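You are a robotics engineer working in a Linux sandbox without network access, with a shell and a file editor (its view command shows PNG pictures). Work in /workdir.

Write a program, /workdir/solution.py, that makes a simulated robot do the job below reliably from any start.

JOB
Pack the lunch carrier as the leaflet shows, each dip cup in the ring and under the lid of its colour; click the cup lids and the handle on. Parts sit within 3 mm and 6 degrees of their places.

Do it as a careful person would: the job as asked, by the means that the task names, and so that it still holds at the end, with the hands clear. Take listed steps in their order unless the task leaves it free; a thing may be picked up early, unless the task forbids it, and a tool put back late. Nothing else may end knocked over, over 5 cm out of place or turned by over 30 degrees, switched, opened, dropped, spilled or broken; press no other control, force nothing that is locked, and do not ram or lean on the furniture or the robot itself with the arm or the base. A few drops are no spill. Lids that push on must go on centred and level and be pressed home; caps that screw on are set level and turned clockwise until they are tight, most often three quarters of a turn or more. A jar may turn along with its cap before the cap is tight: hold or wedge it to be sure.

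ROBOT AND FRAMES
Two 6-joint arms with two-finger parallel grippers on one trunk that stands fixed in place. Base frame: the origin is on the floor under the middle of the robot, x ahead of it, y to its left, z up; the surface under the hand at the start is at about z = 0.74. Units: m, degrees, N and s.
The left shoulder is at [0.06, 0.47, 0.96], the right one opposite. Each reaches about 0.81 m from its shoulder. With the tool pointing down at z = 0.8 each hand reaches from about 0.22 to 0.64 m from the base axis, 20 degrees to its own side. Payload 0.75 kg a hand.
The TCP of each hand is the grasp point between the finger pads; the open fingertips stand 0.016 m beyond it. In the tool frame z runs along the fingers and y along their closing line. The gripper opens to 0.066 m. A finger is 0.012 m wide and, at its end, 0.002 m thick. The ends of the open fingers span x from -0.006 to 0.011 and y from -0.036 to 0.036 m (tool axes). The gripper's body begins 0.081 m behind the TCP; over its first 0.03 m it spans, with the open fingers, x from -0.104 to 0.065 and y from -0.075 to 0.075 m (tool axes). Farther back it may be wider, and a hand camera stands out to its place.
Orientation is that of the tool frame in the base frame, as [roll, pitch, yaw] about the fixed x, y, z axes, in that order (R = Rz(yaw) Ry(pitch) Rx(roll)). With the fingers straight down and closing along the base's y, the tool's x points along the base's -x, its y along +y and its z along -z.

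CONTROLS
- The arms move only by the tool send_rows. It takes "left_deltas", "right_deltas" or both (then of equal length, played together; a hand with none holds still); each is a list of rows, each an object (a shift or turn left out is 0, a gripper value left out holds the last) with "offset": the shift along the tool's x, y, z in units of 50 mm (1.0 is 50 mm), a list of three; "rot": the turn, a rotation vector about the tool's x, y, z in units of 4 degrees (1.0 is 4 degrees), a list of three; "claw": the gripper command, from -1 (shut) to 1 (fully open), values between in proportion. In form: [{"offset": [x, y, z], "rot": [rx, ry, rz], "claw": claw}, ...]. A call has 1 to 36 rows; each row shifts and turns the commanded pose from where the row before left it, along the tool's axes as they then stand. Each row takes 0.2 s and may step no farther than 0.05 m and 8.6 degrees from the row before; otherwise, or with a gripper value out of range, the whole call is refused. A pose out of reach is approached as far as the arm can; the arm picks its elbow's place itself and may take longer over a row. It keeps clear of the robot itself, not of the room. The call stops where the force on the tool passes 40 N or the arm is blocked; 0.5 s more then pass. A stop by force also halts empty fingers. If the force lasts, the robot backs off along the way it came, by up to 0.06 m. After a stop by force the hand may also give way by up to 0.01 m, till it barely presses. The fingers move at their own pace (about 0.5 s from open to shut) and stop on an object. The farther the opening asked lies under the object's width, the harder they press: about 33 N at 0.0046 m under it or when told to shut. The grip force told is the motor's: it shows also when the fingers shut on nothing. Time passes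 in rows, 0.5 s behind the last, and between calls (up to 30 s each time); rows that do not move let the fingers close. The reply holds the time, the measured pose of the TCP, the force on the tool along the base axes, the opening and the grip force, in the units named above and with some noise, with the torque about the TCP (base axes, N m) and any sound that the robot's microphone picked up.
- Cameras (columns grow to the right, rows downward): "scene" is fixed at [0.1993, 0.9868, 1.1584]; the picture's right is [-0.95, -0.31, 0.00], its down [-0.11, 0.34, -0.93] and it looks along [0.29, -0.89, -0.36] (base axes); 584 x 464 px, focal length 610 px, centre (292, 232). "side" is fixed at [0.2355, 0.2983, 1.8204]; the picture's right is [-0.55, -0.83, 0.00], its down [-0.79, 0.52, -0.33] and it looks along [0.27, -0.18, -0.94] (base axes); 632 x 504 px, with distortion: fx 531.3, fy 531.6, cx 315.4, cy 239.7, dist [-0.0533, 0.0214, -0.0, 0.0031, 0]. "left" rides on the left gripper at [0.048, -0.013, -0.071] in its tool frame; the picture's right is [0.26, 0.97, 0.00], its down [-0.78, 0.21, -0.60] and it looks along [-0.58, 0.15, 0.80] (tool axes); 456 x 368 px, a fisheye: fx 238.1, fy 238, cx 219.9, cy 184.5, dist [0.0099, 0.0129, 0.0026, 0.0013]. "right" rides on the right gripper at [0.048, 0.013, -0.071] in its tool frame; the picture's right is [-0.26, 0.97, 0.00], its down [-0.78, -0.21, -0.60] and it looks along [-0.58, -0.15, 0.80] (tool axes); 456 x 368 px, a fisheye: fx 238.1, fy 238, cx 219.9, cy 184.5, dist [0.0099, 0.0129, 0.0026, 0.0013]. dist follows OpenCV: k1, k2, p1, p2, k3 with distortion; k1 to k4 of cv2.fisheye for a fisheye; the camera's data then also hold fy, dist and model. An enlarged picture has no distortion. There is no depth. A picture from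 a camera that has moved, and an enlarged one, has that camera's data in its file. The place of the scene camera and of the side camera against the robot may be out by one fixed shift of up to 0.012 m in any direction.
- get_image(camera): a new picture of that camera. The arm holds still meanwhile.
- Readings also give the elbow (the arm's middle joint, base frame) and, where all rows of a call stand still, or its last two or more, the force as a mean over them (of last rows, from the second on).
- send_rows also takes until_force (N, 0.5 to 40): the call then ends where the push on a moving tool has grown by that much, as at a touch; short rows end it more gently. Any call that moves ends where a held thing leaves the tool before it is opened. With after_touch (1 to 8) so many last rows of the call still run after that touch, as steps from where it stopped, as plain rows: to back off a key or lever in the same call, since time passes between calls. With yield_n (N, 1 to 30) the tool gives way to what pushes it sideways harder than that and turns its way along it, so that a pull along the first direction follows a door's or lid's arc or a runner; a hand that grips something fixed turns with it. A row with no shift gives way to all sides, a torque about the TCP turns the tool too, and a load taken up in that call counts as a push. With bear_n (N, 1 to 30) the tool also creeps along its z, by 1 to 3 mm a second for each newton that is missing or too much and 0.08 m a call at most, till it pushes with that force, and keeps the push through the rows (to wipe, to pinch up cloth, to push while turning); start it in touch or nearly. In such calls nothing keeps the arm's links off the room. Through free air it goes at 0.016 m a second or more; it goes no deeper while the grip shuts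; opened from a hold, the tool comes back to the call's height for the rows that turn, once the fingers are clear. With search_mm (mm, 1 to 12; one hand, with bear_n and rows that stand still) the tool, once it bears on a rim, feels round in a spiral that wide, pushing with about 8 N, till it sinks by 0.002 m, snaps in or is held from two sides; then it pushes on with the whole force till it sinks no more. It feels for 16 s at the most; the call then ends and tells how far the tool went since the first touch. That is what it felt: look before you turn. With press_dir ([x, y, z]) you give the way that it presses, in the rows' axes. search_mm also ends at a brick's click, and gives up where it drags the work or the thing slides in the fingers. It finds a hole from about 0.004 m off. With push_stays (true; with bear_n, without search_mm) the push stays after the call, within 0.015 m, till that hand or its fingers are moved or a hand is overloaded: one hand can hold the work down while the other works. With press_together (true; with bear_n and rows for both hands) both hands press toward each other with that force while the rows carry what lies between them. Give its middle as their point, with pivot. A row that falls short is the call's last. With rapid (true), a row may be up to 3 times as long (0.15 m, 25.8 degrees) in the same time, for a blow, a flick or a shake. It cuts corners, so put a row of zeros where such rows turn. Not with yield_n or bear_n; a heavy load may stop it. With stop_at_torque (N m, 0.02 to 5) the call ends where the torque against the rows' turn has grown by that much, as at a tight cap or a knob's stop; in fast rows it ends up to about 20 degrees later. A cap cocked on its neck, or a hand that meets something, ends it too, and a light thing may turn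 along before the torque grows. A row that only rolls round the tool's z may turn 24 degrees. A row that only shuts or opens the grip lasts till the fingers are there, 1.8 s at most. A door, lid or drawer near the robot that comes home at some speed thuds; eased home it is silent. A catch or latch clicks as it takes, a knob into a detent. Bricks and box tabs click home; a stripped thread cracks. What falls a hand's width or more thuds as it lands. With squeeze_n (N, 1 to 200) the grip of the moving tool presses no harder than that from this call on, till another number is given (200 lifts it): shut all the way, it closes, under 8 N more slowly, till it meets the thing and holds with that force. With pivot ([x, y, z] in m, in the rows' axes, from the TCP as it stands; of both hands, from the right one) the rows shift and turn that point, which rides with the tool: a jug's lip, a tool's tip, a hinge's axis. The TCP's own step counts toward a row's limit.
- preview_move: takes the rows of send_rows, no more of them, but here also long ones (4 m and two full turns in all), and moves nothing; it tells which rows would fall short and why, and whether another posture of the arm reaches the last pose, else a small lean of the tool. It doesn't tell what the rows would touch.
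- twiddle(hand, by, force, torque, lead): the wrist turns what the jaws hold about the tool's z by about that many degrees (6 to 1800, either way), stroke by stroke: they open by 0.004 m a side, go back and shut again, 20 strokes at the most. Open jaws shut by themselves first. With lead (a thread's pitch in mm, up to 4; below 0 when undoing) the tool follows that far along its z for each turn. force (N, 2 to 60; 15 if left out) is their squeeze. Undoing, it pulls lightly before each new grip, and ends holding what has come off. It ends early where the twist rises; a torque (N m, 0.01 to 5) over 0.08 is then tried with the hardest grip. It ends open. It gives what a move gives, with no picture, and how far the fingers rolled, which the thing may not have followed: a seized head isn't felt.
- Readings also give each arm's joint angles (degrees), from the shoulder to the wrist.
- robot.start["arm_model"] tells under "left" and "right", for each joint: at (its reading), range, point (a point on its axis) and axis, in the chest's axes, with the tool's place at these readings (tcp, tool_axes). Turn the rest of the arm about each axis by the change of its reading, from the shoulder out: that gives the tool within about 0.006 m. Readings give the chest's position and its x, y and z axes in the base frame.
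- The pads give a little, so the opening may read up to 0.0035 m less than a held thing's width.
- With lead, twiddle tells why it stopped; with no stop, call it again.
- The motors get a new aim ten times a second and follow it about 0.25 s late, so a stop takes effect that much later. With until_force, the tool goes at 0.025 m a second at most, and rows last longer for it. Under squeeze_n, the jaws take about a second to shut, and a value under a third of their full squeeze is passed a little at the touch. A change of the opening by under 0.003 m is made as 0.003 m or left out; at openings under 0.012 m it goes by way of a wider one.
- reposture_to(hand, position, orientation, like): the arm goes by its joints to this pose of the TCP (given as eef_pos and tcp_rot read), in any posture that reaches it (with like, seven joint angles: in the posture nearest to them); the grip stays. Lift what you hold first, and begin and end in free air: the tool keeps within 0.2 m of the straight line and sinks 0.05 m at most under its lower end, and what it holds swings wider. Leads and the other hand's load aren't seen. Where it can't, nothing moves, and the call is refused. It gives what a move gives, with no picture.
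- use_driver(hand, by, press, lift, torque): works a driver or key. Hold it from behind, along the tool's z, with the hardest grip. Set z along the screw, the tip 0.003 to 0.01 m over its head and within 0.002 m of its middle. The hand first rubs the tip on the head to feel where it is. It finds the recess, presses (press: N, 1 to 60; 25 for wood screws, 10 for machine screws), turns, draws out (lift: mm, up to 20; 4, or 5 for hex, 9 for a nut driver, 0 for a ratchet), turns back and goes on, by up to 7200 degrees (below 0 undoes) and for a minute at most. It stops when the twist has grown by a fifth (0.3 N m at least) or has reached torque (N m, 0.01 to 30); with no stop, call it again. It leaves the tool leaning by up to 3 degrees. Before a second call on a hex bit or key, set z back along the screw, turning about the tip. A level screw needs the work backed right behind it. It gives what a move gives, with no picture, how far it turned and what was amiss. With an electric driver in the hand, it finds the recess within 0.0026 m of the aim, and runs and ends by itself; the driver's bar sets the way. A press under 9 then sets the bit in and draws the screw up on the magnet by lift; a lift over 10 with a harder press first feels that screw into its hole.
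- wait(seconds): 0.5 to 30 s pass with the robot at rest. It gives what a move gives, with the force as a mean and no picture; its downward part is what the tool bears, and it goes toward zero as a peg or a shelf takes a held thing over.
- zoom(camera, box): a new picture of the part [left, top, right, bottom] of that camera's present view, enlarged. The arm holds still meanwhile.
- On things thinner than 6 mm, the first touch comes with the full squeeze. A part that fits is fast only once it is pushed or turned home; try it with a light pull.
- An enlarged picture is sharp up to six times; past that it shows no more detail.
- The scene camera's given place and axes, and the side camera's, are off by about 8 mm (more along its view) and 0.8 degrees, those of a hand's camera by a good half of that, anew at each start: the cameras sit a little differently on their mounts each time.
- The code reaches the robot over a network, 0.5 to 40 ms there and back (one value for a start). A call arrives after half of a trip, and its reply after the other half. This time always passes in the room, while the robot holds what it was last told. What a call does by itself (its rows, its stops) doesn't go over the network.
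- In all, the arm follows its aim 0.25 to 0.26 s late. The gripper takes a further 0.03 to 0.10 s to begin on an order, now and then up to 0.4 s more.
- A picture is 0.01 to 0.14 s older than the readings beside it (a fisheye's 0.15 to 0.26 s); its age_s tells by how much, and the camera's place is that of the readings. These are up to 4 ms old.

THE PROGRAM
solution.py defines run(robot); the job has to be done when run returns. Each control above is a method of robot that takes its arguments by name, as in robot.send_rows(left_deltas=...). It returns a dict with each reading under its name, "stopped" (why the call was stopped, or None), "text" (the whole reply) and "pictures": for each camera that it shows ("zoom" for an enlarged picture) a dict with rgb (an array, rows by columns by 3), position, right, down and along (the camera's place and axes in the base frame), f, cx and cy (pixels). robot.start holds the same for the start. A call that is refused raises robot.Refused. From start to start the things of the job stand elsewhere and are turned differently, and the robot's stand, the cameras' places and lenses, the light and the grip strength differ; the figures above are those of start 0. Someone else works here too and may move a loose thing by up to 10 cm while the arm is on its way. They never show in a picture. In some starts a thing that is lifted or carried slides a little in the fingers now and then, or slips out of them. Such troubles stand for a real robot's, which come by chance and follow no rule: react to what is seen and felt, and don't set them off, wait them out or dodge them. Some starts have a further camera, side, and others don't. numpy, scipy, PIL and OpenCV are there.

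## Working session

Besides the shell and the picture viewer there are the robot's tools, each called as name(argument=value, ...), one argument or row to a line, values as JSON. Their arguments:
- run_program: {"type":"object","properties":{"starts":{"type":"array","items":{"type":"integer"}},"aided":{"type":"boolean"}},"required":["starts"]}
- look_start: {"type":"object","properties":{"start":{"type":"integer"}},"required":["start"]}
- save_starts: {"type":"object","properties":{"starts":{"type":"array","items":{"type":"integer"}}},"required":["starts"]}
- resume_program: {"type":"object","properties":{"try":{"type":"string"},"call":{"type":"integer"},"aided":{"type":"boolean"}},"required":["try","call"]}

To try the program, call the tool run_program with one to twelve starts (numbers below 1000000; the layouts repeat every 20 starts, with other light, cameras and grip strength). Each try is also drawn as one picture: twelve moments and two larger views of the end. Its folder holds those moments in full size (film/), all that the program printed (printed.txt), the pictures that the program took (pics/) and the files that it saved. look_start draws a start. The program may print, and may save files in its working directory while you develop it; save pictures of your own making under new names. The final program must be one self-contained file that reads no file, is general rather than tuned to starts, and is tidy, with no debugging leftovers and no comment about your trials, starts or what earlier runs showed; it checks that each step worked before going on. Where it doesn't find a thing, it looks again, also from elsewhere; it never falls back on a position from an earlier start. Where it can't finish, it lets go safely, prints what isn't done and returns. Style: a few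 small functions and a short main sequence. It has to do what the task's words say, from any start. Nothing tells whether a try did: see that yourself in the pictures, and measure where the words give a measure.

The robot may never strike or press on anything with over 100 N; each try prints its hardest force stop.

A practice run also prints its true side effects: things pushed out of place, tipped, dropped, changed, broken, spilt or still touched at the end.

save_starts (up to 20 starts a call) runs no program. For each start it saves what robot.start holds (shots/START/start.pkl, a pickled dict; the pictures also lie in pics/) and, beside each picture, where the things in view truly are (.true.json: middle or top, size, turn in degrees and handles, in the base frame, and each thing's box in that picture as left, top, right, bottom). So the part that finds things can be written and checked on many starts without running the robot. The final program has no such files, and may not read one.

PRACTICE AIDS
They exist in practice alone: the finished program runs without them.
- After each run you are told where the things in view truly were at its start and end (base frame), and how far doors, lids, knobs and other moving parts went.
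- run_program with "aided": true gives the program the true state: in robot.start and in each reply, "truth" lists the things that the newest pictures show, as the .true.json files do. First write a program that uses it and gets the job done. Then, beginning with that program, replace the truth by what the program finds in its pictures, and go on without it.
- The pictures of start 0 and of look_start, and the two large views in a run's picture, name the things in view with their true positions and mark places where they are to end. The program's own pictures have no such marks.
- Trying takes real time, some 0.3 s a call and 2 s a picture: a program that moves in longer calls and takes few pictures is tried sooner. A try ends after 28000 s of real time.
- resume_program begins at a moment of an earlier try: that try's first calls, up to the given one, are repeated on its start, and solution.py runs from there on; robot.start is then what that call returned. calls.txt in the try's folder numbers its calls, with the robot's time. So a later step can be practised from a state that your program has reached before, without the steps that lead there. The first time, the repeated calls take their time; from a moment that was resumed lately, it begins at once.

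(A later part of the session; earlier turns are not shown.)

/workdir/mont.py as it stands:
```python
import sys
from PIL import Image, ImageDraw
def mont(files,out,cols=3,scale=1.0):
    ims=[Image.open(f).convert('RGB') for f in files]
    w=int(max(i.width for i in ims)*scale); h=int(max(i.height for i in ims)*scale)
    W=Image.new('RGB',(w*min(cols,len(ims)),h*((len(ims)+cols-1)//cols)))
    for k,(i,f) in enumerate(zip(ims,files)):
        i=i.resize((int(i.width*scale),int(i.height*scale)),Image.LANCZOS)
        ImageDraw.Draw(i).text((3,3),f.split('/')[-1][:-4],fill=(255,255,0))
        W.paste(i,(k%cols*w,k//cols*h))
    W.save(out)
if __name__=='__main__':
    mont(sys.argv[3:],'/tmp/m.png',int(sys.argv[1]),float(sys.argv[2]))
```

```bash
cd /workdir/dev; cat f_plan.py g_steps.py
```

```text
# ---------------------------------------------------------------- planning

HAND_POINTS = np.array([[0, -0.075, -0.081], [0, 0.075, -0.081], [0, -0.075, -0.11], [0, 0.075, -0.11], [0, 0, -0.1],
                        [0.065, 0, -0.071], [-0.104, 0, -0.11], [-0.104, 0, -0.15], [-0.05, 0, -0.13],
                        *(circle(0.045, z, 8)[0][k] for z in (-0.15, -0.2, -0.25) for k in range(8))])


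def clearance(T, gap, points):
    """How far these points, the table and the robot's base lie outside a hand at T, whose body is taken a little larger."""
    x, y, z = apply(inv(T), points).T
    back, y = TIP[2] - z, abs(y)
    fingers = [y - gap / 2 - 0.002 - np.minimum(0.44 * back, 0.03), x - 0.0083 - 0.2 * back, -0.0015 - 0.35 * back - x, -back]
    rail = [y - 0.083, abs(x) - 0.04, 0.087 - back]
    cameras = [y - 0.043, x - 0.073, -0.112 - x, 0.08 - back]
    outside = np.min([np.max(box + [back - top], 0) for box, top in ((fingers, 0.1), (rail, 0.3), (cameras, 0.18))])
    x, _, z = apply(T, HAND_POINTS).T
    return min(outside, z.min() - TABLE - 0.008, np.maximum(x - 0.18, z - 0.92).min())


def strain(arm, T, lift, gap, obstacles, least=0.002):
    """How awkward it is for an arm to be at a pose, back off from it and rise by lift; infinite if it cannot."""
    scrapes = T[2, 3] < TABLE + 0.04 and abs(T[2, 1]) > 0.15
    if scrapes or not all(map(arm.reaches, (T, shift(z=lift) @ T, arm.above(T)))):
        return np.inf
    room = min(clearance(T, gap, obstacles), clearance(T @ shift(z=-0.05), OPEN, obstacles))
    twist, slant = abs(arm.joints(T)[[3, 5]]).max(), np.degrees(np.arccos(np.clip(-T[2, 2], -1, 1)))
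    cost = 100 * norm(arm.wrist(T)) + 0.1 * max(0, twist - 100) + 0.5 * slant + 2000 * max(0, 0.012 - room)
    return cost if room > least else np.inf


def layout(bench):
    """The trays' middles, the middle of the gap between them, and the x of the table's near edge."""
    trays = np.array([bench.locate(side + ' tray')[:3, 3] for side in ('left', 'right')])
    return trays, trays.mean(0), trays[:, 0].mean() - 0.215


def obstacles(bench, *ignored):
    """Points on the parts as they stand, and on the leaflet behind the trays."""
    gap = layout(bench)[1]
    points = [[gap + (0.2 + 0.42 * z, y, z) for y in np.arange(-0.2, 0.21, 0.02) for z in np.arange(0, 0.27, 0.02)]]
    for name, T in bench.places.items():
        if name not in ignored:
            points += [outline_points(PARTS[name].outline, T), T[None, :3, 3][:int(PARTS[name].radius > 0)]]
    return np.concatenate(points)


def plan(bench, name, goals, lift, *ignored):
    """The least awkward way to bring a part to one of these poses: (arm, name, its pose, grasp, goal), or None."""
    part, points, ways = PARTS[name], obstacles(bench, name, *ignored), []
    starts = turned(name, bench.locate(name))
    for arm, grasp in product(bench.arms, part.grasps):
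        put = [strain(arm, goal @ grasp, lift, part.width + 0.007, points) for goal in goals]
        if min(put) < np.inf:
            take = [strain(arm, T @ grasp, 0.04, part.width + 0.016, points, -0.004) for T in starts]
            ways.append((min(put) + min(take), arm, name, starts[np.argmin(take)], grasp, goals[np.argmin(put)]))
    cost, *way = min(ways, key=lambda w: w[0], default=[np.inf])
    return way if cost < np.inf else None


def relay_spots(bench, name):
    """Free places at which both arms can take a part, the easiest first."""
    part, points = PARTS[name], obstacles(bench, name)
    near = lambda spots: np.maximum(*(reach(arm, spots) for arm in bench.arms))
    spots = free_spots(bench, name, 0.015, near)[:450:3]
    costs = [sum(min(strain(arm, T @ grasp, 0.04, part.width + 0.016, points)
                     for T in turned(name, spot) for grasp in part.grasps) for arm in bench.arms) for spot in spots]
    return [spots[k] for k in np.argsort(costs)[:8] if costs[k] < np.inf]


def free_spots(bench, name, room, cost):
    """Level places for a part with so much room around it, the cheapest first."""
    trays, gap, edge = layout(bench)
    grid = np.array([(x, y) for x in np.arange(0.25, gap[0] + 0.15, 0.01) for y in gap[1] + np.arange(-0.4, 0.41, 0.01)])
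    grid = grid[grid[:, 0] > edge + PARTS[name].radius + 0.015]
    space = cKDTree(obstacles(bench, name)[:, :2]).query(grid)[0] - PARTS[name].radius
    on_tray = (abs(grid[:, None] - trays[:, :2]) < (0.17, 0.155)).all(2).any(1)
    costs = cost(grid) + 10 * np.maximum(0, room - space)
    return [shift(*grid[k], TRAY if on_tray[k] else TABLE) for k in np.argsort(costs) if space[k] > 0.005]


def reach(arm, spots):
    return norm(spots - arm.shoulder[:2], axis=1)


def lookout(eye, target, avoided):
    """A pose from which a hand sees a target between its fingers, clear of these points."""
    ray, options = unit([-0.018, 0, -0.016] - eye.camera[:3, 3]), []
    for swing, tilt, distance in product((0, -15, 15, -30, 30), (0, -10, 10, 20), (0.27, 0.3, 0.34)):
        T = (shift(*target) @ turn(z=swing - np.copysign(90, eye.shoulder[1])) @ turn(y=-tilt) @ DOWN
             @ shift(*-(eye.camera[:3, 3] + distance * ray)))
        if eye.reaches(T):
            crowding = 2000 * max(0, 0.04 - clearance(T, OPEN, avoided))
            options.append((0.5 * abs(swing) + abs(tilt) + 300 * distance + crowding, T))
    if not options:
        raise Failed('the carrier cannot be watched')
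    return min(options, key=lambda o: o[0])[1]


# ---------------------------------------------------------------- handling

def hover_over(arm, name, T, tool):
    """Bring the camera to a good view of a part, with the tool turned like this."""
    part, tool = PARTS[name], tool.copy()
    ahead = arm.camera[:3, 3] + part.distance * np.array([-0.28, 0, 0.96])
    tool[:3, 3] = apply(T, part.paint[1] * UP) - tool[:3, :3] @ (ahead * [1, 0, 1])
    arm.travel(arm.drawn_in(tool, 0.59))


def holds(arm, name):
    """Shut the fingers, and tell whether they stop on this part."""
    part = PARTS[name]
    arm.grip(0, squeeze_n=part.squeeze)
    return part.width - min(0.005, 0.6 * part.width) < arm.gap < part.width + 0.004


def pick_up(bench, arm, name, T, grasp):
    part = PARTS[name]
    bench.other(arm).park()
    arm.grip(OPEN)
    hover_over(arm, name, T, T @ grasp)
    del bench.places[name]
    T = examine(arm, name, T, 0.02)
    if T is None:
        raise Failed(f'the {name} is not where it was')
    arm.move(T @ grasp @ shift(z=-0.05))
    room = clearance(T @ grasp, part.width + 0.016, obstacles(bench))
    arm.grip(part.width + np.clip(0.008 + room, 0.009, 0.016))
    T, quality, _ = arm.look(outline_points(part.outline, T), 0.006).refine(part.outline, T, 0.002)
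    if quality < 0.45:
        raise Failed(f'the {name} has moved')
    arm.move(T @ grasp @ shift(z=-0.04 if name == 'frame' else -0.025), 0.012)
    arm.move(T @ grasp, 0.01, adapt=False)
    if not holds(arm, name):
        raise Failed(f'the fingers missed the {name}')
    arm.load, arm.held = name, inv(arm.pose) @ T
    arm.move(shift(z=0.04) @ arm.pose, 0.012)


def let_go(arm):
    arm.grip(arm.gap + 0.009)
    arm.load = None
    arm.move(arm.pose @ shift(z=-0.05), 0.015)


def set_down(bench, arm, goal):
    name = arm.load
    arm.travel(shift(z=0.045) @ goal @ inv(arm.held))
    with suppress(Failed):
        track(arm, arm, 0.015)
    arm.move(shift(z=0.018) @ goal @ inv(arm.held), 0.012)
    arm.move(shift(z=-0.004) @ goal @ inv(arm.held), 0.008, adapt=False)
    let_go(arm)
    seen = examine(arm, name, goal, 0.025)
    if seen is not None:
        bench.places[name] = seen


def fetch(bench, name, goals, lift, *ignored):
    """Pick a part up so that it can be brought to one of its goals; the other arm passes it on if need be."""
    way = plan(bench, name, goals, lift, *ignored)
    for spot in () if way else relay_spots(bench, name):
        passing = plan(bench, name, turned(name, spot), 0.035)
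        if passing:
            pick_up(bench, *passing[:-1])
            set_down(bench, passing[0], passing[-1])
            way = plan(bench, name, goals, lift, *ignored)
            break
    if not way:
        raise Failed(f'no arm can bring the {name} to its place')
    pick_up(bench, *way[:-1])
    return way[0], way[-1]


def carry(bench, name, spots):
    set_down(bench, *fetch(bench, name, [T for spot in spots for T in turned(name, spot)], 0.035))


def track(arm, eye, span):
    """Measure by an arm's camera where the part is that this or the other arm holds; it may have tipped in the fingers."""
    outline, T = PARTS[arm.load].outline, arm.pose @ arm.held
    view = eye.look(outline_points(outline, T), span + 0.006)
    arm.hide_fingers(view)
    T, quality, _ = view.locate(outline, [T], span) if span > 0.003 else view.refine(outline, T, 0.001)
    if quality < 0.55:
        tipped = [arm.pose @ turn_about(TIP, (a, b, 0)) @ arm.held for a, b in product((-10, -5, 0, 5, 10), repeat=2)]
        T, quality = max((T, quality), view.locate(outline, tipped, max(span, 0.008))[:2], key=lambda fit: fit[1])
    if quality < 0.45:
        raise Failed(f'the {arm.load} is not seen in the hand')
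    arm.held = inv(arm.pose) @ T
    return T


def see_past(arm, eye, outline, poses, span, tilt):
    """Measure a thing past the part that an arm holds over it."""
    view = eye.look(outline_points(outline, poses[0]), span + 0.004)
    arm.hide_fingers(view)
    view.hide(outline_points(PARTS[arm.load].outline, arm.pose @ arm.held, view.pose[:3, 3]))
    T, quality, covariance = view.locate(outline, poses, span, tilt) if span > 0.003 else view.refine(outline, poses[0], span)
    if quality < 0.4:
        raise Lost(f'the place for the {arm.load} is not seen')
    return T, covariance


def descend(arm, eye, goal, height, adapt=False):
    """Lower the held part to so high over its goal. Gives the miss, as a camera sees it."""
    arm.move(shift(z=height) @ goal @ inv(arm.held), 0.01, adapt)
    return inv(shift(z=height) @ goal) @ track(arm, eye, 0.002 if eye is arm else 0.005)


def steer(arm, eye, goal, height, within):
    """Descend till the part is in line. The joints go true only one way, so each try starts from above."""
    for attempt in range(6):
        if attempt:
            arm.move(shift(z=0.014) @ arm.pose, 0.012, adapt=False)
        miss = descend(arm, eye, goal, height, adapt=True)
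        if norm(miss[:2, 3]) < within and norm(angles(miss)) < 1.5:
            break


def proud(name, miss):
    """How far the highest side of a part stands over its place."""
    return miss[2, 3] + PARTS[name].radius * norm(miss[:2, 2])


def settle(arm, eye, goal, within):
    """Ease the held part into its seat, and let go of it."""
    tool = goal @ inv(arm.held)
    for height in 0.003, 0, -0.002:
        arm.move(shift(z=height) @ tool, 0.006, adapt=False)
        arm.stir(1.0)
        if proud(arm.load, inv(goal) @ track(arm, eye, 0.002 if eye is arm else 0.005)) < within:
            return let_go(arm)
    raise Failed(f'the {arm.load} does not slip into place')


def confirm(bench, eye, name, goal, outline, within=0.004):
    """Check that a part which has been let go sits at its goal, and count it as packed."""
    bench.stack.pop(name, None)
    T, quality, _ = eye.look(outline_points(outline, goal), 0.008).locate(outline, [goal], 0.004, 3)
    if quality < 0.45:
        raise Failed(f'the {name} is not seen at its place')
    bench.places[name], miss = T, inv(goal) @ T
    log('CONFIRM',name,miss[:3,3]*1e3,angles(miss),f'proud {proud(name,miss)*1e3:.1f}')
    if norm(miss[:2, 3]) > 0.004 or proud(name, miss) > within:
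        raise Failed(f'the {name} does not sit well')
    bench.stack[name] = inv(bench.places['frame']) @ goal


def press(arm, touch, clicks):
    """Push down with the shut fingertips, from a pose in which they just touch, till so many clicks are heard."""
    arm.grip(0, squeeze_n=200)
    arm.move(shift(z=0.02) @ touch)
    arm.move(shift(z=0.008) @ touch, 0.012)
    arm.move(touch, 0.01, adapt=False)
    with suppress(Failed):
        for _ in range(10):
            if arm.clicks >= clicks:
                break
            arm.send([shift(z=-0.006) @ arm.command])
    arm.move(shift(z=0.02) @ touch, 0.01)


# ---------------------------------------------------------------- the steps of the leaflet

def place_frame(bench, name):
    """Pass the cups and their lids to the left arm, and stand the frame where both arms can work on it."""
    left, right, gap = bench.left, bench.right, layout(bench)[1]
    for small in [f'{c} {kind}' for kind in ('cup', 'cap') for c in COLOURS]:
        if bench.locate(small)[1, 3] < gap[1]:
            cost = lambda spots: abs(reach(left, spots) - 0.42) + 5 * np.maximum(0, gap[1] + 0.19 - spots[:, 1])
            carry(bench, small, free_spots(bench, small, 0.04, cost)[:1])
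    cost = lambda spots: 4 * np.maximum(0, reach(left, spots) - 0.53) + reach(right, spots)
    carry(bench, name, [T for T in free_spots(bench, name, 0.018, cost) if T[2, 3] == TABLE][:1])
    bench.stack[name] = np.eye(4)


def stack_outline(tins, eye):
    """The frame's posts with the last of these tins on top, or the empty frame."""
    if not tins:
        return frame_outline(eye)
    posts = only(posts_outline(eye), lambda p: p[:, 2] > SEATS[tins[-1]] + 0.045)
    return posts + placed(PARTS[tins[-1]].outline, shift(z=SEATS[tins[-1]]), eye)


def watch(bench, arm, goal):
    """Have the other hand's camera measure the frame and the part held over it. Gives the goal as it sees it."""
    eye, F = bench.other(arm), bench.places['frame']
    hand = np.concatenate([apply(T, HAND_POINTS) for T in (arm.pose, goal @ inv(arm.held))])
    eye.grip(OPEN)
    eye.travel(lookout(eye, apply(F, 0.15 * UP), hand))
    track(arm, eye, 0.025)
    outline = partial(stack_outline, [name for name in bench.stack if 'tin' in name])
    bench.restack(stood(eye.learn(*see_past(arm, eye, outline, [F @ turn(z=a) for a in (0, -3, 3, -6, 6)], 0.025, 4))))
    track(arm, eye, 0.012)
    return bench.places['frame'] @ inv(F) @ goal


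def lower_on(bench, name):
    """Lower a tin, the lid or the handle on to the carrier while the other hand's camera watches."""
    mouth = {'lid': 0.008, 'handle': POST_TOP - SEATS['handle']}.get(name, POST_TOP - EAR - SEATS[name])
    arm, goal = fetch(bench, name, turned(name, bench.places['frame'] @ shift(z=SEATS[name])), mouth + 0.045)
    arm.travel(shift(z=mouth + 0.045) @ goal @ inv(arm.held))
    eye, goal = bench.other(arm), watch(bench, arm, goal)
    descend(arm, eye, goal, mouth + 0.025, adapt=True)
    steer(arm, eye, goal, mouth + 0.006, 0.001 if name == 'handle' else 0.0016)
    for height in np.arange(mouth - 0.01, 0.008, -0.035):
        if proud(name, descend(arm, eye, goal, height)) > 0.012:
            raise Failed(f'the {name} is caught on its way down')
    settle(arm, eye, goal, 0.012 if name == 'handle' else 0.005)
    confirm(bench, eye, name, goal, PARTS[name].outline, 0.012 if name == 'handle' else 0.004)
    eye.park()


def find_rings(bench):
    arm, tin = bench.left, bench.places['yellow tin']
    bench.right.park()
    hover_over(arm, 'yellow tin', tin, turn(z=heading(tin[:3, 3] - arm.shoulder)) @ DOWN)
    tin = examine(arm, 'yellow tin', tin, 0.02)
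    if tin is None:
        raise Lost('the yellow tin is not where it was')
    bench.restack(tin @ inv(bench.stack['yellow tin']))
    view = arm.look(outline_points(rim_outline, tin))
    for c in COLOURS:
        ring, poses = PARTS[c + ' ring'], [tin @ turn(z=a) @ shift(RING_CIRCLE, 0, TIN_FLOOR) for a in range(0, 360, 2)]
        T = max(poses, key=lambda T: view.painted(apply(T, circle(*ring.paint, 40)[0]), c, PAINTS[c][2]))
        if not has_colour(view, c + ' ring', T) or view.refine(ring.outline, T, 0.002)[1] < 0.5:
            raise Failed(f'the {c} ring was not found')
        bench.places[c + ' ring'], bench.stack[c + ' ring'] = T, inv(bench.places['frame']) @ T


def filled_ring_outline(colour, eye):
    return only(ring_outline(colour, eye), clear_of(eye, 0.017, 0, 0.027)) + cup_top_outline(colour, eye)


def centre_on(bench, name, wide, fine, seat):
    """Set a cup into its ring, or a lid on its cup, by the hand's own camera. Gives the arm and the place.

    wide, fine: outlines of what lies below, to find it and to measure it.
    """
    colour = PARTS[name].colour
    if colour + ' ring' not in bench.stack:
        find_rings(bench)
    goals = [bench.places[colour + ' ring'] @ shift(z=seat) @ turn(z=a) for a in (0, -12, 12, -24, 24)]
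    arm, goal = fetch(bench, name, goals, 0.07, colour + ' ring', colour + ' cup')
    arm.travel(shift(z=0.07) @ goal @ inv(arm.held))
    track(arm, arm, 0.008)
    for outline, span, height, within in (wide, 0.012, 0.03, 0.01), (fine, 0.002, 0.01, 0.0012):
        below = partial(placed, partial(outline, colour), shift(z=-seat))
        goal[:3, 3] = see_past(arm, arm, below, [goal], span, 0.5)[0][:3, 3]
        steer(arm, arm, goal, height, within)
    settle(arm, arm, goal, 0.004)
    return arm, goal


def seat_cup(bench, name):
    arm, goal = centre_on(bench, name, ring_outline, ring_outline, 0)
    confirm(bench, arm, name, goal, partial(cup_top_outline, PARTS[name].colour))


def cap_cup(bench, name):
    arm, goal = centre_on(bench, name, filled_ring_outline, cup_top_outline, CAP_SEAT)
    confirm(bench, arm, name, goal, PARTS[name].outline)
    press(arm, bench.places[name] @ pinch(0.0105 * UP), arm.clicks + 1)


def click_handle(bench, name):
    arm, T = bench.left, bench.places['handle']
    bench.right.park()
    tip = pinch(0.062 * UP, 90)
    T = min(turned('handle', T), key=lambda T: abs(arm.joints(T @ tip)[5]))
    hover_over(arm, 'handle', T, T @ tip)
    T = examine(arm, 'handle', T, 0.012)
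    press(arm, stood(T) @ tip, arm.clicks + 2)
    examine(arm, 'handle', T, 0.004)
    arm.park()


SEATS = {'blue tin': 0.007, 'red tin': 0.052, 'yellow tin': 0.097, 'lid': 0.142, 'handle': 0.15}
CAP_SEAT, EAR = 0.021, 0.0334
STEPS = {'frame': place_frame, 'blue tin': lower_on, 'red tin': lower_on, 'yellow tin': lower_on,
         **{c + ' cup': seat_cup for c in COLOURS}, **{c + ' cap': cap_cup for c in COLOURS},
         'lid': lower_on, 'handle': lower_on, 'click': click_handle}


def steps(bench):
    yield bench.survey
    for name, step in STEPS.items():
        yield partial(step, bench, name)
```

```bash
cd /workdir/dev; cat z_dbg.py mk.sh ed.py lg.sh; ls /workdir /workdir/dev
```

```text
# ================= development harness
import pickle,time,sys,traceback,os
np.set_printoptions(precision=1,suppress=True,linewidth=220)
TRUE={'left tray':'rice and adobo tray','right tray':'carrier lid tray','frame':'carrier frame','lid':'carrier lid','handle':'carrier handle','blue tin':'blue rice tin','red tin':'red adobo tin','yellow tin':'yellow dip tin',**{c+' cup':c+' dip cup' for c in COLOURS},**{c+' cap':c+' cup lid' for c in COLOURS}}
class Dbg: calls=0; t=0; n=0; fits=[]; truth={}; out=None; cur=None
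def log(*a):
    if Dbg.out is None: Dbg.out=open('log.txt','w')
    print(f'[{Dbg.calls} {Dbg.t:.0f}s]',*a,file=Dbg.out,flush=True)
class Rob:
    def __init__(s,r): s.r=r; s.start=r.start; s.Refused=r.Refused
    def __getattr__(s,k):
        def f(**kw):
            Dbg.calls+=1; r=getattr(s.r,k)(**kw); Dbg.t=r.get('t',Dbg.t)
            for t in r.get('truth',[]): Dbg.truth[t['name']]=t
            for key in r:
                if ('sound' in key or 'heard' in key) and r[key]: log('   SOUND',key,repr(r[key]))
            if 'heard' in r['text']: log('   HEARD',r['text'][r['text'].index('heard'):][:100])
            for key in r:
                if 'reach' in key: log('   SHORT',r[key])
            if k=='reposture_to': log('   ANCHOR')
            if r.get('stopped'): log('   STOPPED',r['stopped'])
            if Dbg.n<0: log(r['text'])
            return r
        return f
def pz(T): return f'{T[:3,3]*1e3} yaw {heading(T[:,0]):.1f} lean {lean(T)[:2]}'
def tru(name):
    t=Dbg.truth.get(TRUE.get(name))
    return f"| true {np.array(t['centre'])*1e3} yaw {t['yaw']} tilt {t['tilt']} foot {t['foot_top_z']}" if t else ''
def caller(skip=('locate','refine','fit','_fit','_move','settle','travel','f','wrapper')):
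    f=sys._getframe(2); names=[]
    while f and len(names)<2:
        if f.f_code.co_name not in skip: names.append(f)
        f=f.f_back
    return names
_f=View.fit
def _fit(self,outline,T,blur,slack):
    r=_f(self,outline,T,blur,slack); c=caller(); loc=c[0].f_locals
    name=loc.get('name') or getattr(loc.get('arm'),'load',None) or ''
    if c[0].f_code.co_name=='see_past': name='frame' if c[1].f_code.co_name=='watch' else name.replace('cup','ring').replace('cap','cup')
    if c[0].f_code.co_name=='find_rings': name=loc['c']+' ring'
    Dbg.n+=1
    log(f'  fit#{Dbg.n} {c[0].f_code.co_name}<{c[1].f_code.co_name} {name} q {r[1]:.2f} {pz(r[0])} moved {(r[0][:3,3]-T[:3,3])*1e3} sd {np.sqrt(np.diag(r[2]))[:3]*1e3}',tru(name))
    im=self.picture['rgb'].copy(); im[self.free==0]=im[self.free==0]//2+np.uint8([0,0,50])
    for k,_,px,n in self.trace(outline,r[0]):
        for p in px:
            if abs(p).max()<3000: cv2.circle(im,tuple(int(v) for v in np.round(p*16)),12,(0,255,255),-1,cv2.LINE_AA,4)
    cv2.putText(im,f'{Dbg.n} {c[0].f_code.co_name} {name} {r[1]:.2f}',(3,14),0,.5,(255,0,255),1,cv2.LINE_AA)
    cv2.imwrite(f'f{Dbg.n:04d}.jpg',im[...,::-1],[1,88])
    Dbg.fits.append(dict(n=Dbg.n,call=Dbg.calls,who=c[0].f_code.co_name,name=name,pose=self.pose,free=np.packbits(self.free),T0=T,T=r[0],q=r[1],cov=r[2],pic={k:v for k,v in self.picture.items() if k!='rgb'},jpg=cv2.imencode('.jpg',self.picture['rgb'],[1,95])[1]))
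    return r
View.fit=_fit
_m=Arm.move; Dbg.moves=[]
def _move(self,T,*a,**k):
    q0=self.joints(self.read)
    try: _m(self,T,*a,**k)
    finally:
        Dbg.moves.append(dict(arm=self.side,load=self.load,a=a,k=k,q0=q0,goal=self.joints(self.as_read(T)),cmd=self.command is not None and self.joints(self.command),q=self.joints(self.read),side=Dbg.side,call=Dbg.calls))
        c=caller(); log(f' move {self.side[0]} {c[0].f_code.co_name} to {T[:3,3]*1e3} miss {(self.pose[:3,3]-T[:3,3])*1e3} {norm(angles(inv(T)@self.pose)):.1f}deg q {self.joints(self.read)[3:].round()} F {self.force} gap {self.gap*1e3:.1f}')
Arm.move=_move
_g=Arm.grip
def _grip(self,*a,**k): _g(self,*a,**k); log(f' grip {self.side[0]} {a} gap {self.gap*1e3:.1f} force',self.reply[self.side+'_gripper_force'])
Arm.grip=_grip
_p=plan
def plan(bench,name,goals,*a):
    t=time.process_time(); w=_p(bench,name,goals,*a); Dbg.cur=name
    log(f'plan {name} {time.process_time()-t:.1f}s',w and f'{w[0].side} start {pz(w[2])} axis {w[3][:3,2].round(2).tolist()} goal {pz(w[4])} clear {clearance(w[2]@w[3],PARTS[name].width+.016,obstacles(bench,name,*a[1:]))*1e3:.0f} {clearance(w[4]@w[3],PARTS[name].width+.007,obstacles(bench,name,*a[1:]))*1e3:.0f}'); return w
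_s=Arm.send; Dbg.wr=[]
def _send(self,*a,**k):
    f=sys._getframe(1); Dbg.side=f.f_locals.get('side')
    try: _s(self,*a,**k)
    finally:
        if self.command is not None: Dbg.wr.append(dict(arm=self.side,load=self.load,cmd=self.joints(self.command),q=self.joints(self.read),F=self.force,M=np.array(self.reply[self.side+'_ft_torque']),who=f.f_code.co_name))
        if f.f_code.co_name=='press': t=f.f_locals['touch']; log('   PRESS',(self.pose[:3,3]-t[:3,3])*1e3,angles(self.pose@inv(t)),'F',self.force,tru(Dbg.cur))
Arm.send=_send
_st=descend
def descend(arm,eye,goal,height,*a,**k):
    m=_st(arm,eye,goal,height,*a,**k); log(f'   MISS {arm.load} h {height*1e3:.0f}',m[:3,3]*1e3,angles(m)); return m
def save(bench,k):
    pickle.dump(dict(ver=1,calls=Dbg.calls,places=bench.places,stack=bench.stack,k=k,arms=[{a:v for a,v in arm.__dict__.items() if a not in('robot','wide','reply')}|{'pic':arm.wide.picture} for arm in bench.arms]),open(f'state{k}.pkl','wb'))
def restore(robot,f):
    S=pickle.load(open(f,'rb')); bench=Bench.__new__(Bench); bench.places,bench.stack=S['places'],S['stack']; arms=[]
    for d in S['arms']:
        a=Arm.__new__(Arm); a.__dict__.update(d); a.robot=robot; a.clicks=0; a.friction=d.get('friction',np.array([0.15, 1.0, 0.45, 0.15, 0.2, 0.2])); a.wide=View(d['pic'],np.eye(4)); a.reply=robot.start; arms.append(a)
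        if not S.get('ver'): a.command=None; a.sag,a.friction=np.array([[0, 1.25, -0.6, 0, 0.35, 0], [0.15, 0.95, 0.5, 0.15, 0.25, 0.2]])
    bench.left,bench.right=bench.arms=tuple(arms); Dbg.calls=S['calls']; return bench,S['k']
def run(robot):
    robot=Rob(robot); bench,first=restore(robot,RESUME) if RESUME else (Bench(robot),0)
    try:
        for k,step in enumerate(steps(bench)):
            if k<first: continue
            if k>=LAST: k-=1; break
            log(f'STEP {k}',getattr(step,'func',step).__name__,getattr(step,'args',[0])[1:],f'cpu {time.process_time():.0f}'); save(bench,k)
            step()
        save(bench,k+1); log('END')
    except Exception as e:
        log('ERROR',traceback.format_exc()); print('step',k,repr(e))
    pickle.dump(Dbg.wr,open('wr.pkl','wb')); pickle.dump(Dbg.moves,open('moves.pkl','wb')); pickle.dump(Dbg.fits,open('fits.pkl','wb'))
#!/bin/bash
# mk.sh [state file|None] [last step]
cd /workdir/dev; cat a_geom.py b_shapes.py c_view.py d_arm.py e_world.py f_plan.py g_steps.py z_dbg.py $3 > ../solution.py
if [ -n "$1" ] && [ "$1" != None ]; then echo "RESUME='/workdir/runs/$1'" >> ../solution.py; python -c "import pickle;print('call',pickle.load(open('/workdir/runs/$1','rb'))['calls'])"; else echo "RESUME=None" >> ../solution.py; fi
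echo "LAST=${2:-99}" >> ../solution.py; cd /tmp; python -c "import sys;sys.path.insert(0,'/workdir');import solution"
def sub(f,a,b,n=1):
    f='/workdir/dev/'+f; s=open(f).read(); assert a in s,(f,a); open(f,'w').write(s.replace(a,b,n))
def between(f,a,b,new):
    f='/workdir/dev/'+f; s=open(f).read(); i=s.index(a); j=s.index(b,i+1) if b else len(s); open(f,'w').write(s[:i]+new+s[j:])
#!/bin/bash
# lg.sh RUN [grep pattern] : compact log
grep -E "${2:-.}" /workdir/runs/$1/log.txt | sed -E 's/ sd \[[^]]*\]//; s/ +/ /g; s/\[ /[/g; s/ \]/]/g' | cut -c1-${W:-200}
/workdir:
dev
mont.py
pics
runs
shots
solution.py
start0

/workdir/dev:
a_geom.py
b_shapes.py
base0.py
build.sh
c_view.py
d_arm.py
e1.py
e2.py
e3.py
e4.py
e5.py
e_world.py
ed.py
f_plan.py
fit0.py
g_steps.py
lay.py
lg.sh
load.py
mk.sh
old_g1.txt
p1_core.py
shapes0.py
t_cal.py
t_cal2.py
t_log.py
t_plan.py
t_res.py
t_stiff.py
t_survey.py
tl.py
view0.py
x_bench.py
x_cap.py
x_prev.py
x_stair.py
x_sync.py
z_dbg.py
```

```bash
cd /workdir; ls runs | tail -5; ls runs/030_start1 | head -50; W=220 dev/lg.sh 030_start1 | tail -40; cat dev/t_plan.py
```

```text
026_start0
027_start0
028_start1
029_start1
030_start1
calls.txt
f0001.jpg
f0002.jpg
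f0003.jpg
f0004.jpg
f0005.jpg
film
film.png
fits.pkl
log.txt
moves.pkl
pics
printed.txt
solution.py
state12.pkl
wr.pkl
[507 0s] STEP 12 lower_on ('handle',) cpu 1
[507 0s] plan handle 0.1s right start [310.5 -314.1 750.2] yaw 117.8 lean [26.7 -50.7] axis [0.0, -1.0, -0.0] goal [281.6 44.6 886.8] yaw -174.4 lean [0. -0.] clear 30 8
[508 735s] grip r (0.066,) gap 65.6 force 0.1
[509 736s] move r hover_over to [279. 32.4 1020.] miss [0.6 -0.2 1.] 0.1deg q [2. 84. -1.] F [-7.6 -18. -7.2] gap 65.6
[510 740s] move r hover_over to [363. -302.1 1020.] miss [-0.2 1.4 6.1] 0.9deg q [2. 82. -91.] F [10.4 7.1 2.4] gap 65.6
[511 741s] move r hover_over to [363. -302.1 888.2] miss [-0.5 -0.1 -1.1] 0.2deg q [1. 57. -91.] F [0.5 1.5 4.8] gap 65.6
[512 741s] fit#1 examine<pick_up handle q 0.61 [310.8 -309.4 755.] yaw 118.1 lean [26.7 -50.4] moved [-0.6 -0.6 4.1] | true [339. -294. 755.] yaw 118.0 tilt 91 foot [0.743, 0.767]
[513 743s] move r pick_up to [359.9 -277.3 808.5] miss [0.3 -0.2 1.9] 0.3deg q [0. 51. -85.] F [-5.7 -4.8 3.4] gap 65.6
[514 744s] grip r (np.float64(0.034),) gap 33.6 force 0.1
[515 744s] fit#2 pick_up<fetch handle q 0.63 [311.9 -311.3 760.3] yaw 117.9 lean [26.6 -50.5] moved [1.1 -1.9 5.3] | true [339. -294. 755.] yaw 118.0 tilt 91 foot [0.743, 0.767]
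[516 745s] move r pick_up to [359.3 -281.4 789.2] miss [0.9 1.2 -0.2] 0.4deg q [0. 48. -85.] F [0.5 0.5 4.7] gap 33.6
[517 747s] move r pick_up to [357.6 -283.1 764.3] miss [-0.6 -0.5 0.1] 0.2deg q [0. 43. -85.] F [2. 1.2 4.3] gap 33.6
[518 748s] grip r (0,) gap 17.9 force 32.4
[519 750s] move r pick_up to [356.8 -283.9 804.] miss [1.7 0.1 1.] 0.3deg q [0. 49. -86.] F [0.4 0.2 -8.7] gap 17.9
[520 752s] move r lower_on to [358.5 -283.8 1020.] miss [0.2 -0.7 0.7] 0.3deg q [0. 88. -87.] F [1.9 -0.4 -8.3] gap 17.9
[522 767s] move r lower_on to [279.4 35.8 1001.8] miss [0.5 -1.2 -6.4] 1.1deg q [128. 58. 124.] F [1.7 1. 2.2] gap 17.9
[523 768s] grip l (0.066,) gap 65.8 force 0.1
[524 772s] move l watch to [257.5 198. 1020.] miss [-0.2 0.1 -0.3] 0.2deg q [1. 83. 36.] F [-5.9 9.5 -4.8] gap 65.8
[525 773s] move l watch to [257.5 198. 995.8] miss [-0.3 0. 0.3] 0.1deg q [1. 78. 36.] F [0.9 -1.5 5.3] gap 65.8
[526 773s] fit#3 track<watch handle q 0.52 [270.3 52.5 934.9] yaw -171.2 lean [2. 0.2] moved [-1.8 4.8 2.8] | true [270. 48. 968.] yaw -174.0 tilt 3 foot [0.935, 1.0]
[526 773s] fit#4 track<watch handle q 0.52 [270.3 52.5 934.9] yaw -171.1 lean [2. 0.2] moved [-0.9 5.8 2.3] | true [270. 48. 968.] yaw -174.0 tilt 3 foot [0.935, 1.0]
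[527 773s] fit#5 see_past<watch frame q 0.36 [286.4 44.1 740.9] yaw -174.5 lean [1.4 1.] moved [3.6 -2.2 5.] | true [282. 41. 824.] yaw 6.0 tilt 0 foot [0.74, 0.908]
[527 773s] ERROR Traceback (most recent call last):
 File "solution.py", line 1253, in run
 step()
 ~~~~^^
 File "solution.py", line 1073, in lower_on
 eye, goal = bench.other(arm), watch(bench, arm, goal)
 ~~~~~^^^^^^^^^^^^^^^^^^
 File "solution.py", line 1063, in watch
 bench.restack(stood(eye.learn(*see_past(arm, eye, outline, [F @ turn(z=a) for a in (0, -3, 3, -6, 6)], 0.025, 4))))
 ~~~~~~~~^^^^^^^^^^^^^^^^^^^^^^^^^^^^^^^^^^^^^^^^^^^^^^^^^^^^^^^^^^^^^^^^^^^^^^^^^
 File "solution.py", line 970, in see_past
 raise Lost(f'the place for the {arm.load} is not seen')
<run_path>.Lost: the place for the handle is not seen
import sys; sys.path.insert(0,'/workdir/dev')
exec(open('/workdir/dev/tl.py').read()); load('a_geom.py','b_shapes.py','c_view.py','d_arm.py','e_world.py','f_plan.py','g_steps.py')
from lay import layout as truth
TRUE={'left tray':'rice and adobo tray','right tray':'carrier lid tray','frame':'carrier frame','lid':'carrier lid','handle':'carrier handle','blue tin':'blue rice tin','red tin':'red adobo tin','yellow tin':'yellow dip tin',**{c+' cup':c+' dip cup' for c in COLOURS},**{c+' cap':c+' cup lid' for c in COLOURS}}
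class R: pass
def bench_of(s):
    r=R(); r.start=pickle.load(open(f'/workdir/shots/{s}/start.pkl','rb')); b=Bench(r); D=truth(s)
    for n,t in TRUE.items():
        if t not in D: D[t]={**D['carrier lid tray']}; D[t]['centre']=np.add(D[t]['centre'],(0,.57,0))
        t=D[t]; T=shift(*t['centre'][:2],t['foot_top_z'][0])@turn(z=t['yaw'])
        if 'tray' in n: T=shift(*T[:3,3])
        if n=='handle' and t['tilt']>45: T=T@shift(y=-.022)@LYING
        b.places[n]=T
    return b
def tl_(T): return np.degrees(np.arccos(np.clip(-T[2,2],-1,1)))
def pick_up(b,arm,name,st,g):
    b.last=(arm,name,st,g); p=obstacles(b,name); del b.places[name]
    out.append(f"{name[0]+name.split()[-1][:3]}:{arm.side[0].upper()}{tl_(st@g):.0f}({clearance(st@g,PARTS[name].width+.016,p)*1e3:.0f})")
def set_down(b,arm,goal):
    _,name,st,g=b.last; out[-1]+=f'->{goal[0,3]:.2f},{goal[1,3]:.2f}({clearance(goal@g,PARTS[name].width+.007,obstacles(b))*1e3:.0f})'; b.places[name]=goal
def bring(b,name,goals,lift,*ign,watch=False):
    arm,goal=fetch(b,name,goals,lift,*ign); g=b.last[3]; out[-1]+=f'{tl_(goal@g):.0f}({clearance(goal@g,PARTS[name].width+.007,obstacles(b,*ign))*1e3:.0f})'; b.places[name]=goal
    if watch:
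        hand=np.concatenate([apply(T,HAND_POINTS) for T in (shift(z=lift)@goal@g,goal@g)]); T=lookout(b.other(arm),apply(b.places['frame'],.15*UP),hand)
        out[-1]+=f'w{clearance(T,OPEN,hand)*1e3:.0f}'
facing_out=lambda T:[T@turn(z=a) for a in (0,-12,12,-24,24)]
LID_SEAT,HANDLE_SEAT=SEATS['lid'],SEATS['handle']
def attempt(f,*a,**k):
    try: f(*a,**k)
    except Failed as e: out.append('!!'+str(e).upper())
if __name__=='__main__':
  for s in map(int,sys.argv[1:]):
    t0=time.time(); b=bench_of(s); out=[]; attempt(place_frame,b,'frame'); print(s,*out); out=[]; F=b.places['frame']
    for n in list(SEATS)[:3]: attempt(bring,b,n,turned(n,F@shift(z=SEATS[n])),POST_TOP-SEATS[n]-.0334+.05,watch=True)
    print('   ',*out); keep=dict(b.places)
    for flip in 0,180:
        out=[]; b.places=dict(keep)
        for c,a in zip(COLOURS,(210,90,330)): b.places[c+' ring']=F@turn(z=a+flip)@shift(RING_CIRCLE,0,.104)
        for c in COLOURS: attempt(bring,b,c+' cup',facing_out(b.places[c+' ring']),.075,c+' ring')
        for c in COLOURS: attempt(bring,b,c+' cap',facing_out(b.places[c+' ring']@shift(z=CAP_SEAT)),.065,c+' ring',c+' cup')
        print('   ',*out)
    out=[]; attempt(bring,b,'lid',turned('lid',F@shift(z=LID_SEAT)),.06,watch=True); attempt(bring,b,'handle',turned('handle',F@shift(z=HANDLE_SEAT)),.06,watch=True)
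    print('   ',*out,f'{time.time()-t0:.0f}s',flush=True)
```

View /workdir/start0/pics/000_scene.png

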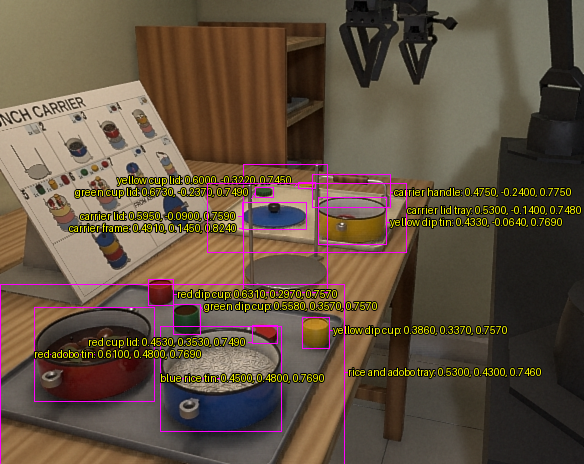

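```bash
cd /workdir; python mont.py 3 1 runs/030_start1/f0003.jpg runs/030_start1/f0005.jpg runs/030_start1/f0002.jpg; cat dev/tl.py; cat dev/t_cal2.py | head -40
```

```text
import json,glob,pickle,sys,time
from PIL import Image
def load(*files):
    exec(''.join(open('/workdir/dev/'+f).read() for f in files),globals())
    np.set_printoptions(precision=1,suppress=True,linewidth=200)
def picfile(f):
    p=json.load(open(f[:-4]+'.json')); p['rgb']=np.array(Image.open(f).convert('RGB')); return p
def draw(view,items,scale=1,text=''):
    im=cv2.resize(np.ascontiguousarray(view.picture['rgb']),None,fx=scale,fy=scale,interpolation=cv2.INTER_CUBIC)
    f=cv2.resize(view.free,None,fx=scale,fy=scale); im[f==0]=im[f==0]//2+np.uint8([0,0,60])
    for o,T,c in items:
        for k,_,px,n in view.trace(o,T):
            for p in px:
                if abs(p).max()<3000: cv2.circle(im,tuple(int(v) for v in np.round(((p+.5)*scale-.5)*16)),16,c,-1,cv2.LINE_AA,4)
    for i,l in enumerate(text.split('\n')): cv2.putText(im,l,(3,14+14*i),0,.45,(255,255,0),1,cv2.LINE_AA)
    return im
def sheet(ims,cols,out='/tmp/m.png',scale=1):
    h=max(i.shape[0] for i in ims); w=max(i.shape[1] for i in ims)
    W=np.zeros((h*((len(ims)+cols-1)//cols),w*min(cols,len(ims)),3),np.uint8)
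    for k,i in enumerate(ims): W[k//cols*h:k//cols*h+i.shape[0],k%cols*w:k%cols*w+i.shape[1]]=i
    if scale!=1: W=cv2.resize(W,None,fx=scale,fy=scale,interpolation=cv2.INTER_AREA)
    Image.fromarray(W).save(out)
exec(open('/workdir/dev/t_cal.py').read())
def views(run,test):
    for f in pickle.load(open(f'/workdir/runs/{run}/fits.pkl','rb')):
        if test(f):
            p=dict(f['pic']); p['rgb']=cv2.imdecode(f['jpg'],1); v=View(p,f['pose']); v.free=np.unpackbits(f['free'])[:v.free.size].reshape(v.free.shape); yield v,f
if __name__=='__main__':
  items=[[v,f['T'],()] for r in ('028_start1','024_start0','024_start2','024_start3','020_start0') for v,f in views(r,lambda f:f['name']=='lid' and f['q']>.5 and f['n'] not in (13,16,18) or (f['name']=='lid' and f['who']=='examine' and f['q']>.6))]
  print(len(items))
  def make(p):
    def o(eye): return cylinder((0,0,p[1]),(0,0,p[2]),p[0],eye,'blue',100)+cylinder((0,0,p[4]),(0,0,p[5]),p[3],eye,'dark',30)
    return o
  p=calib(items,make,[64,5,7.3,11.8,21,30],free=[2,3,4,5],slack=(.02,.02,.02,3,3,3))
  for v,T,_ in items: print(T[:3,3]*1e3,lean(T))
  sheet([draw(v,[(make(p*1e-3),T,(255,255,0))]) for v,T,_ in items[:9]],3)
```

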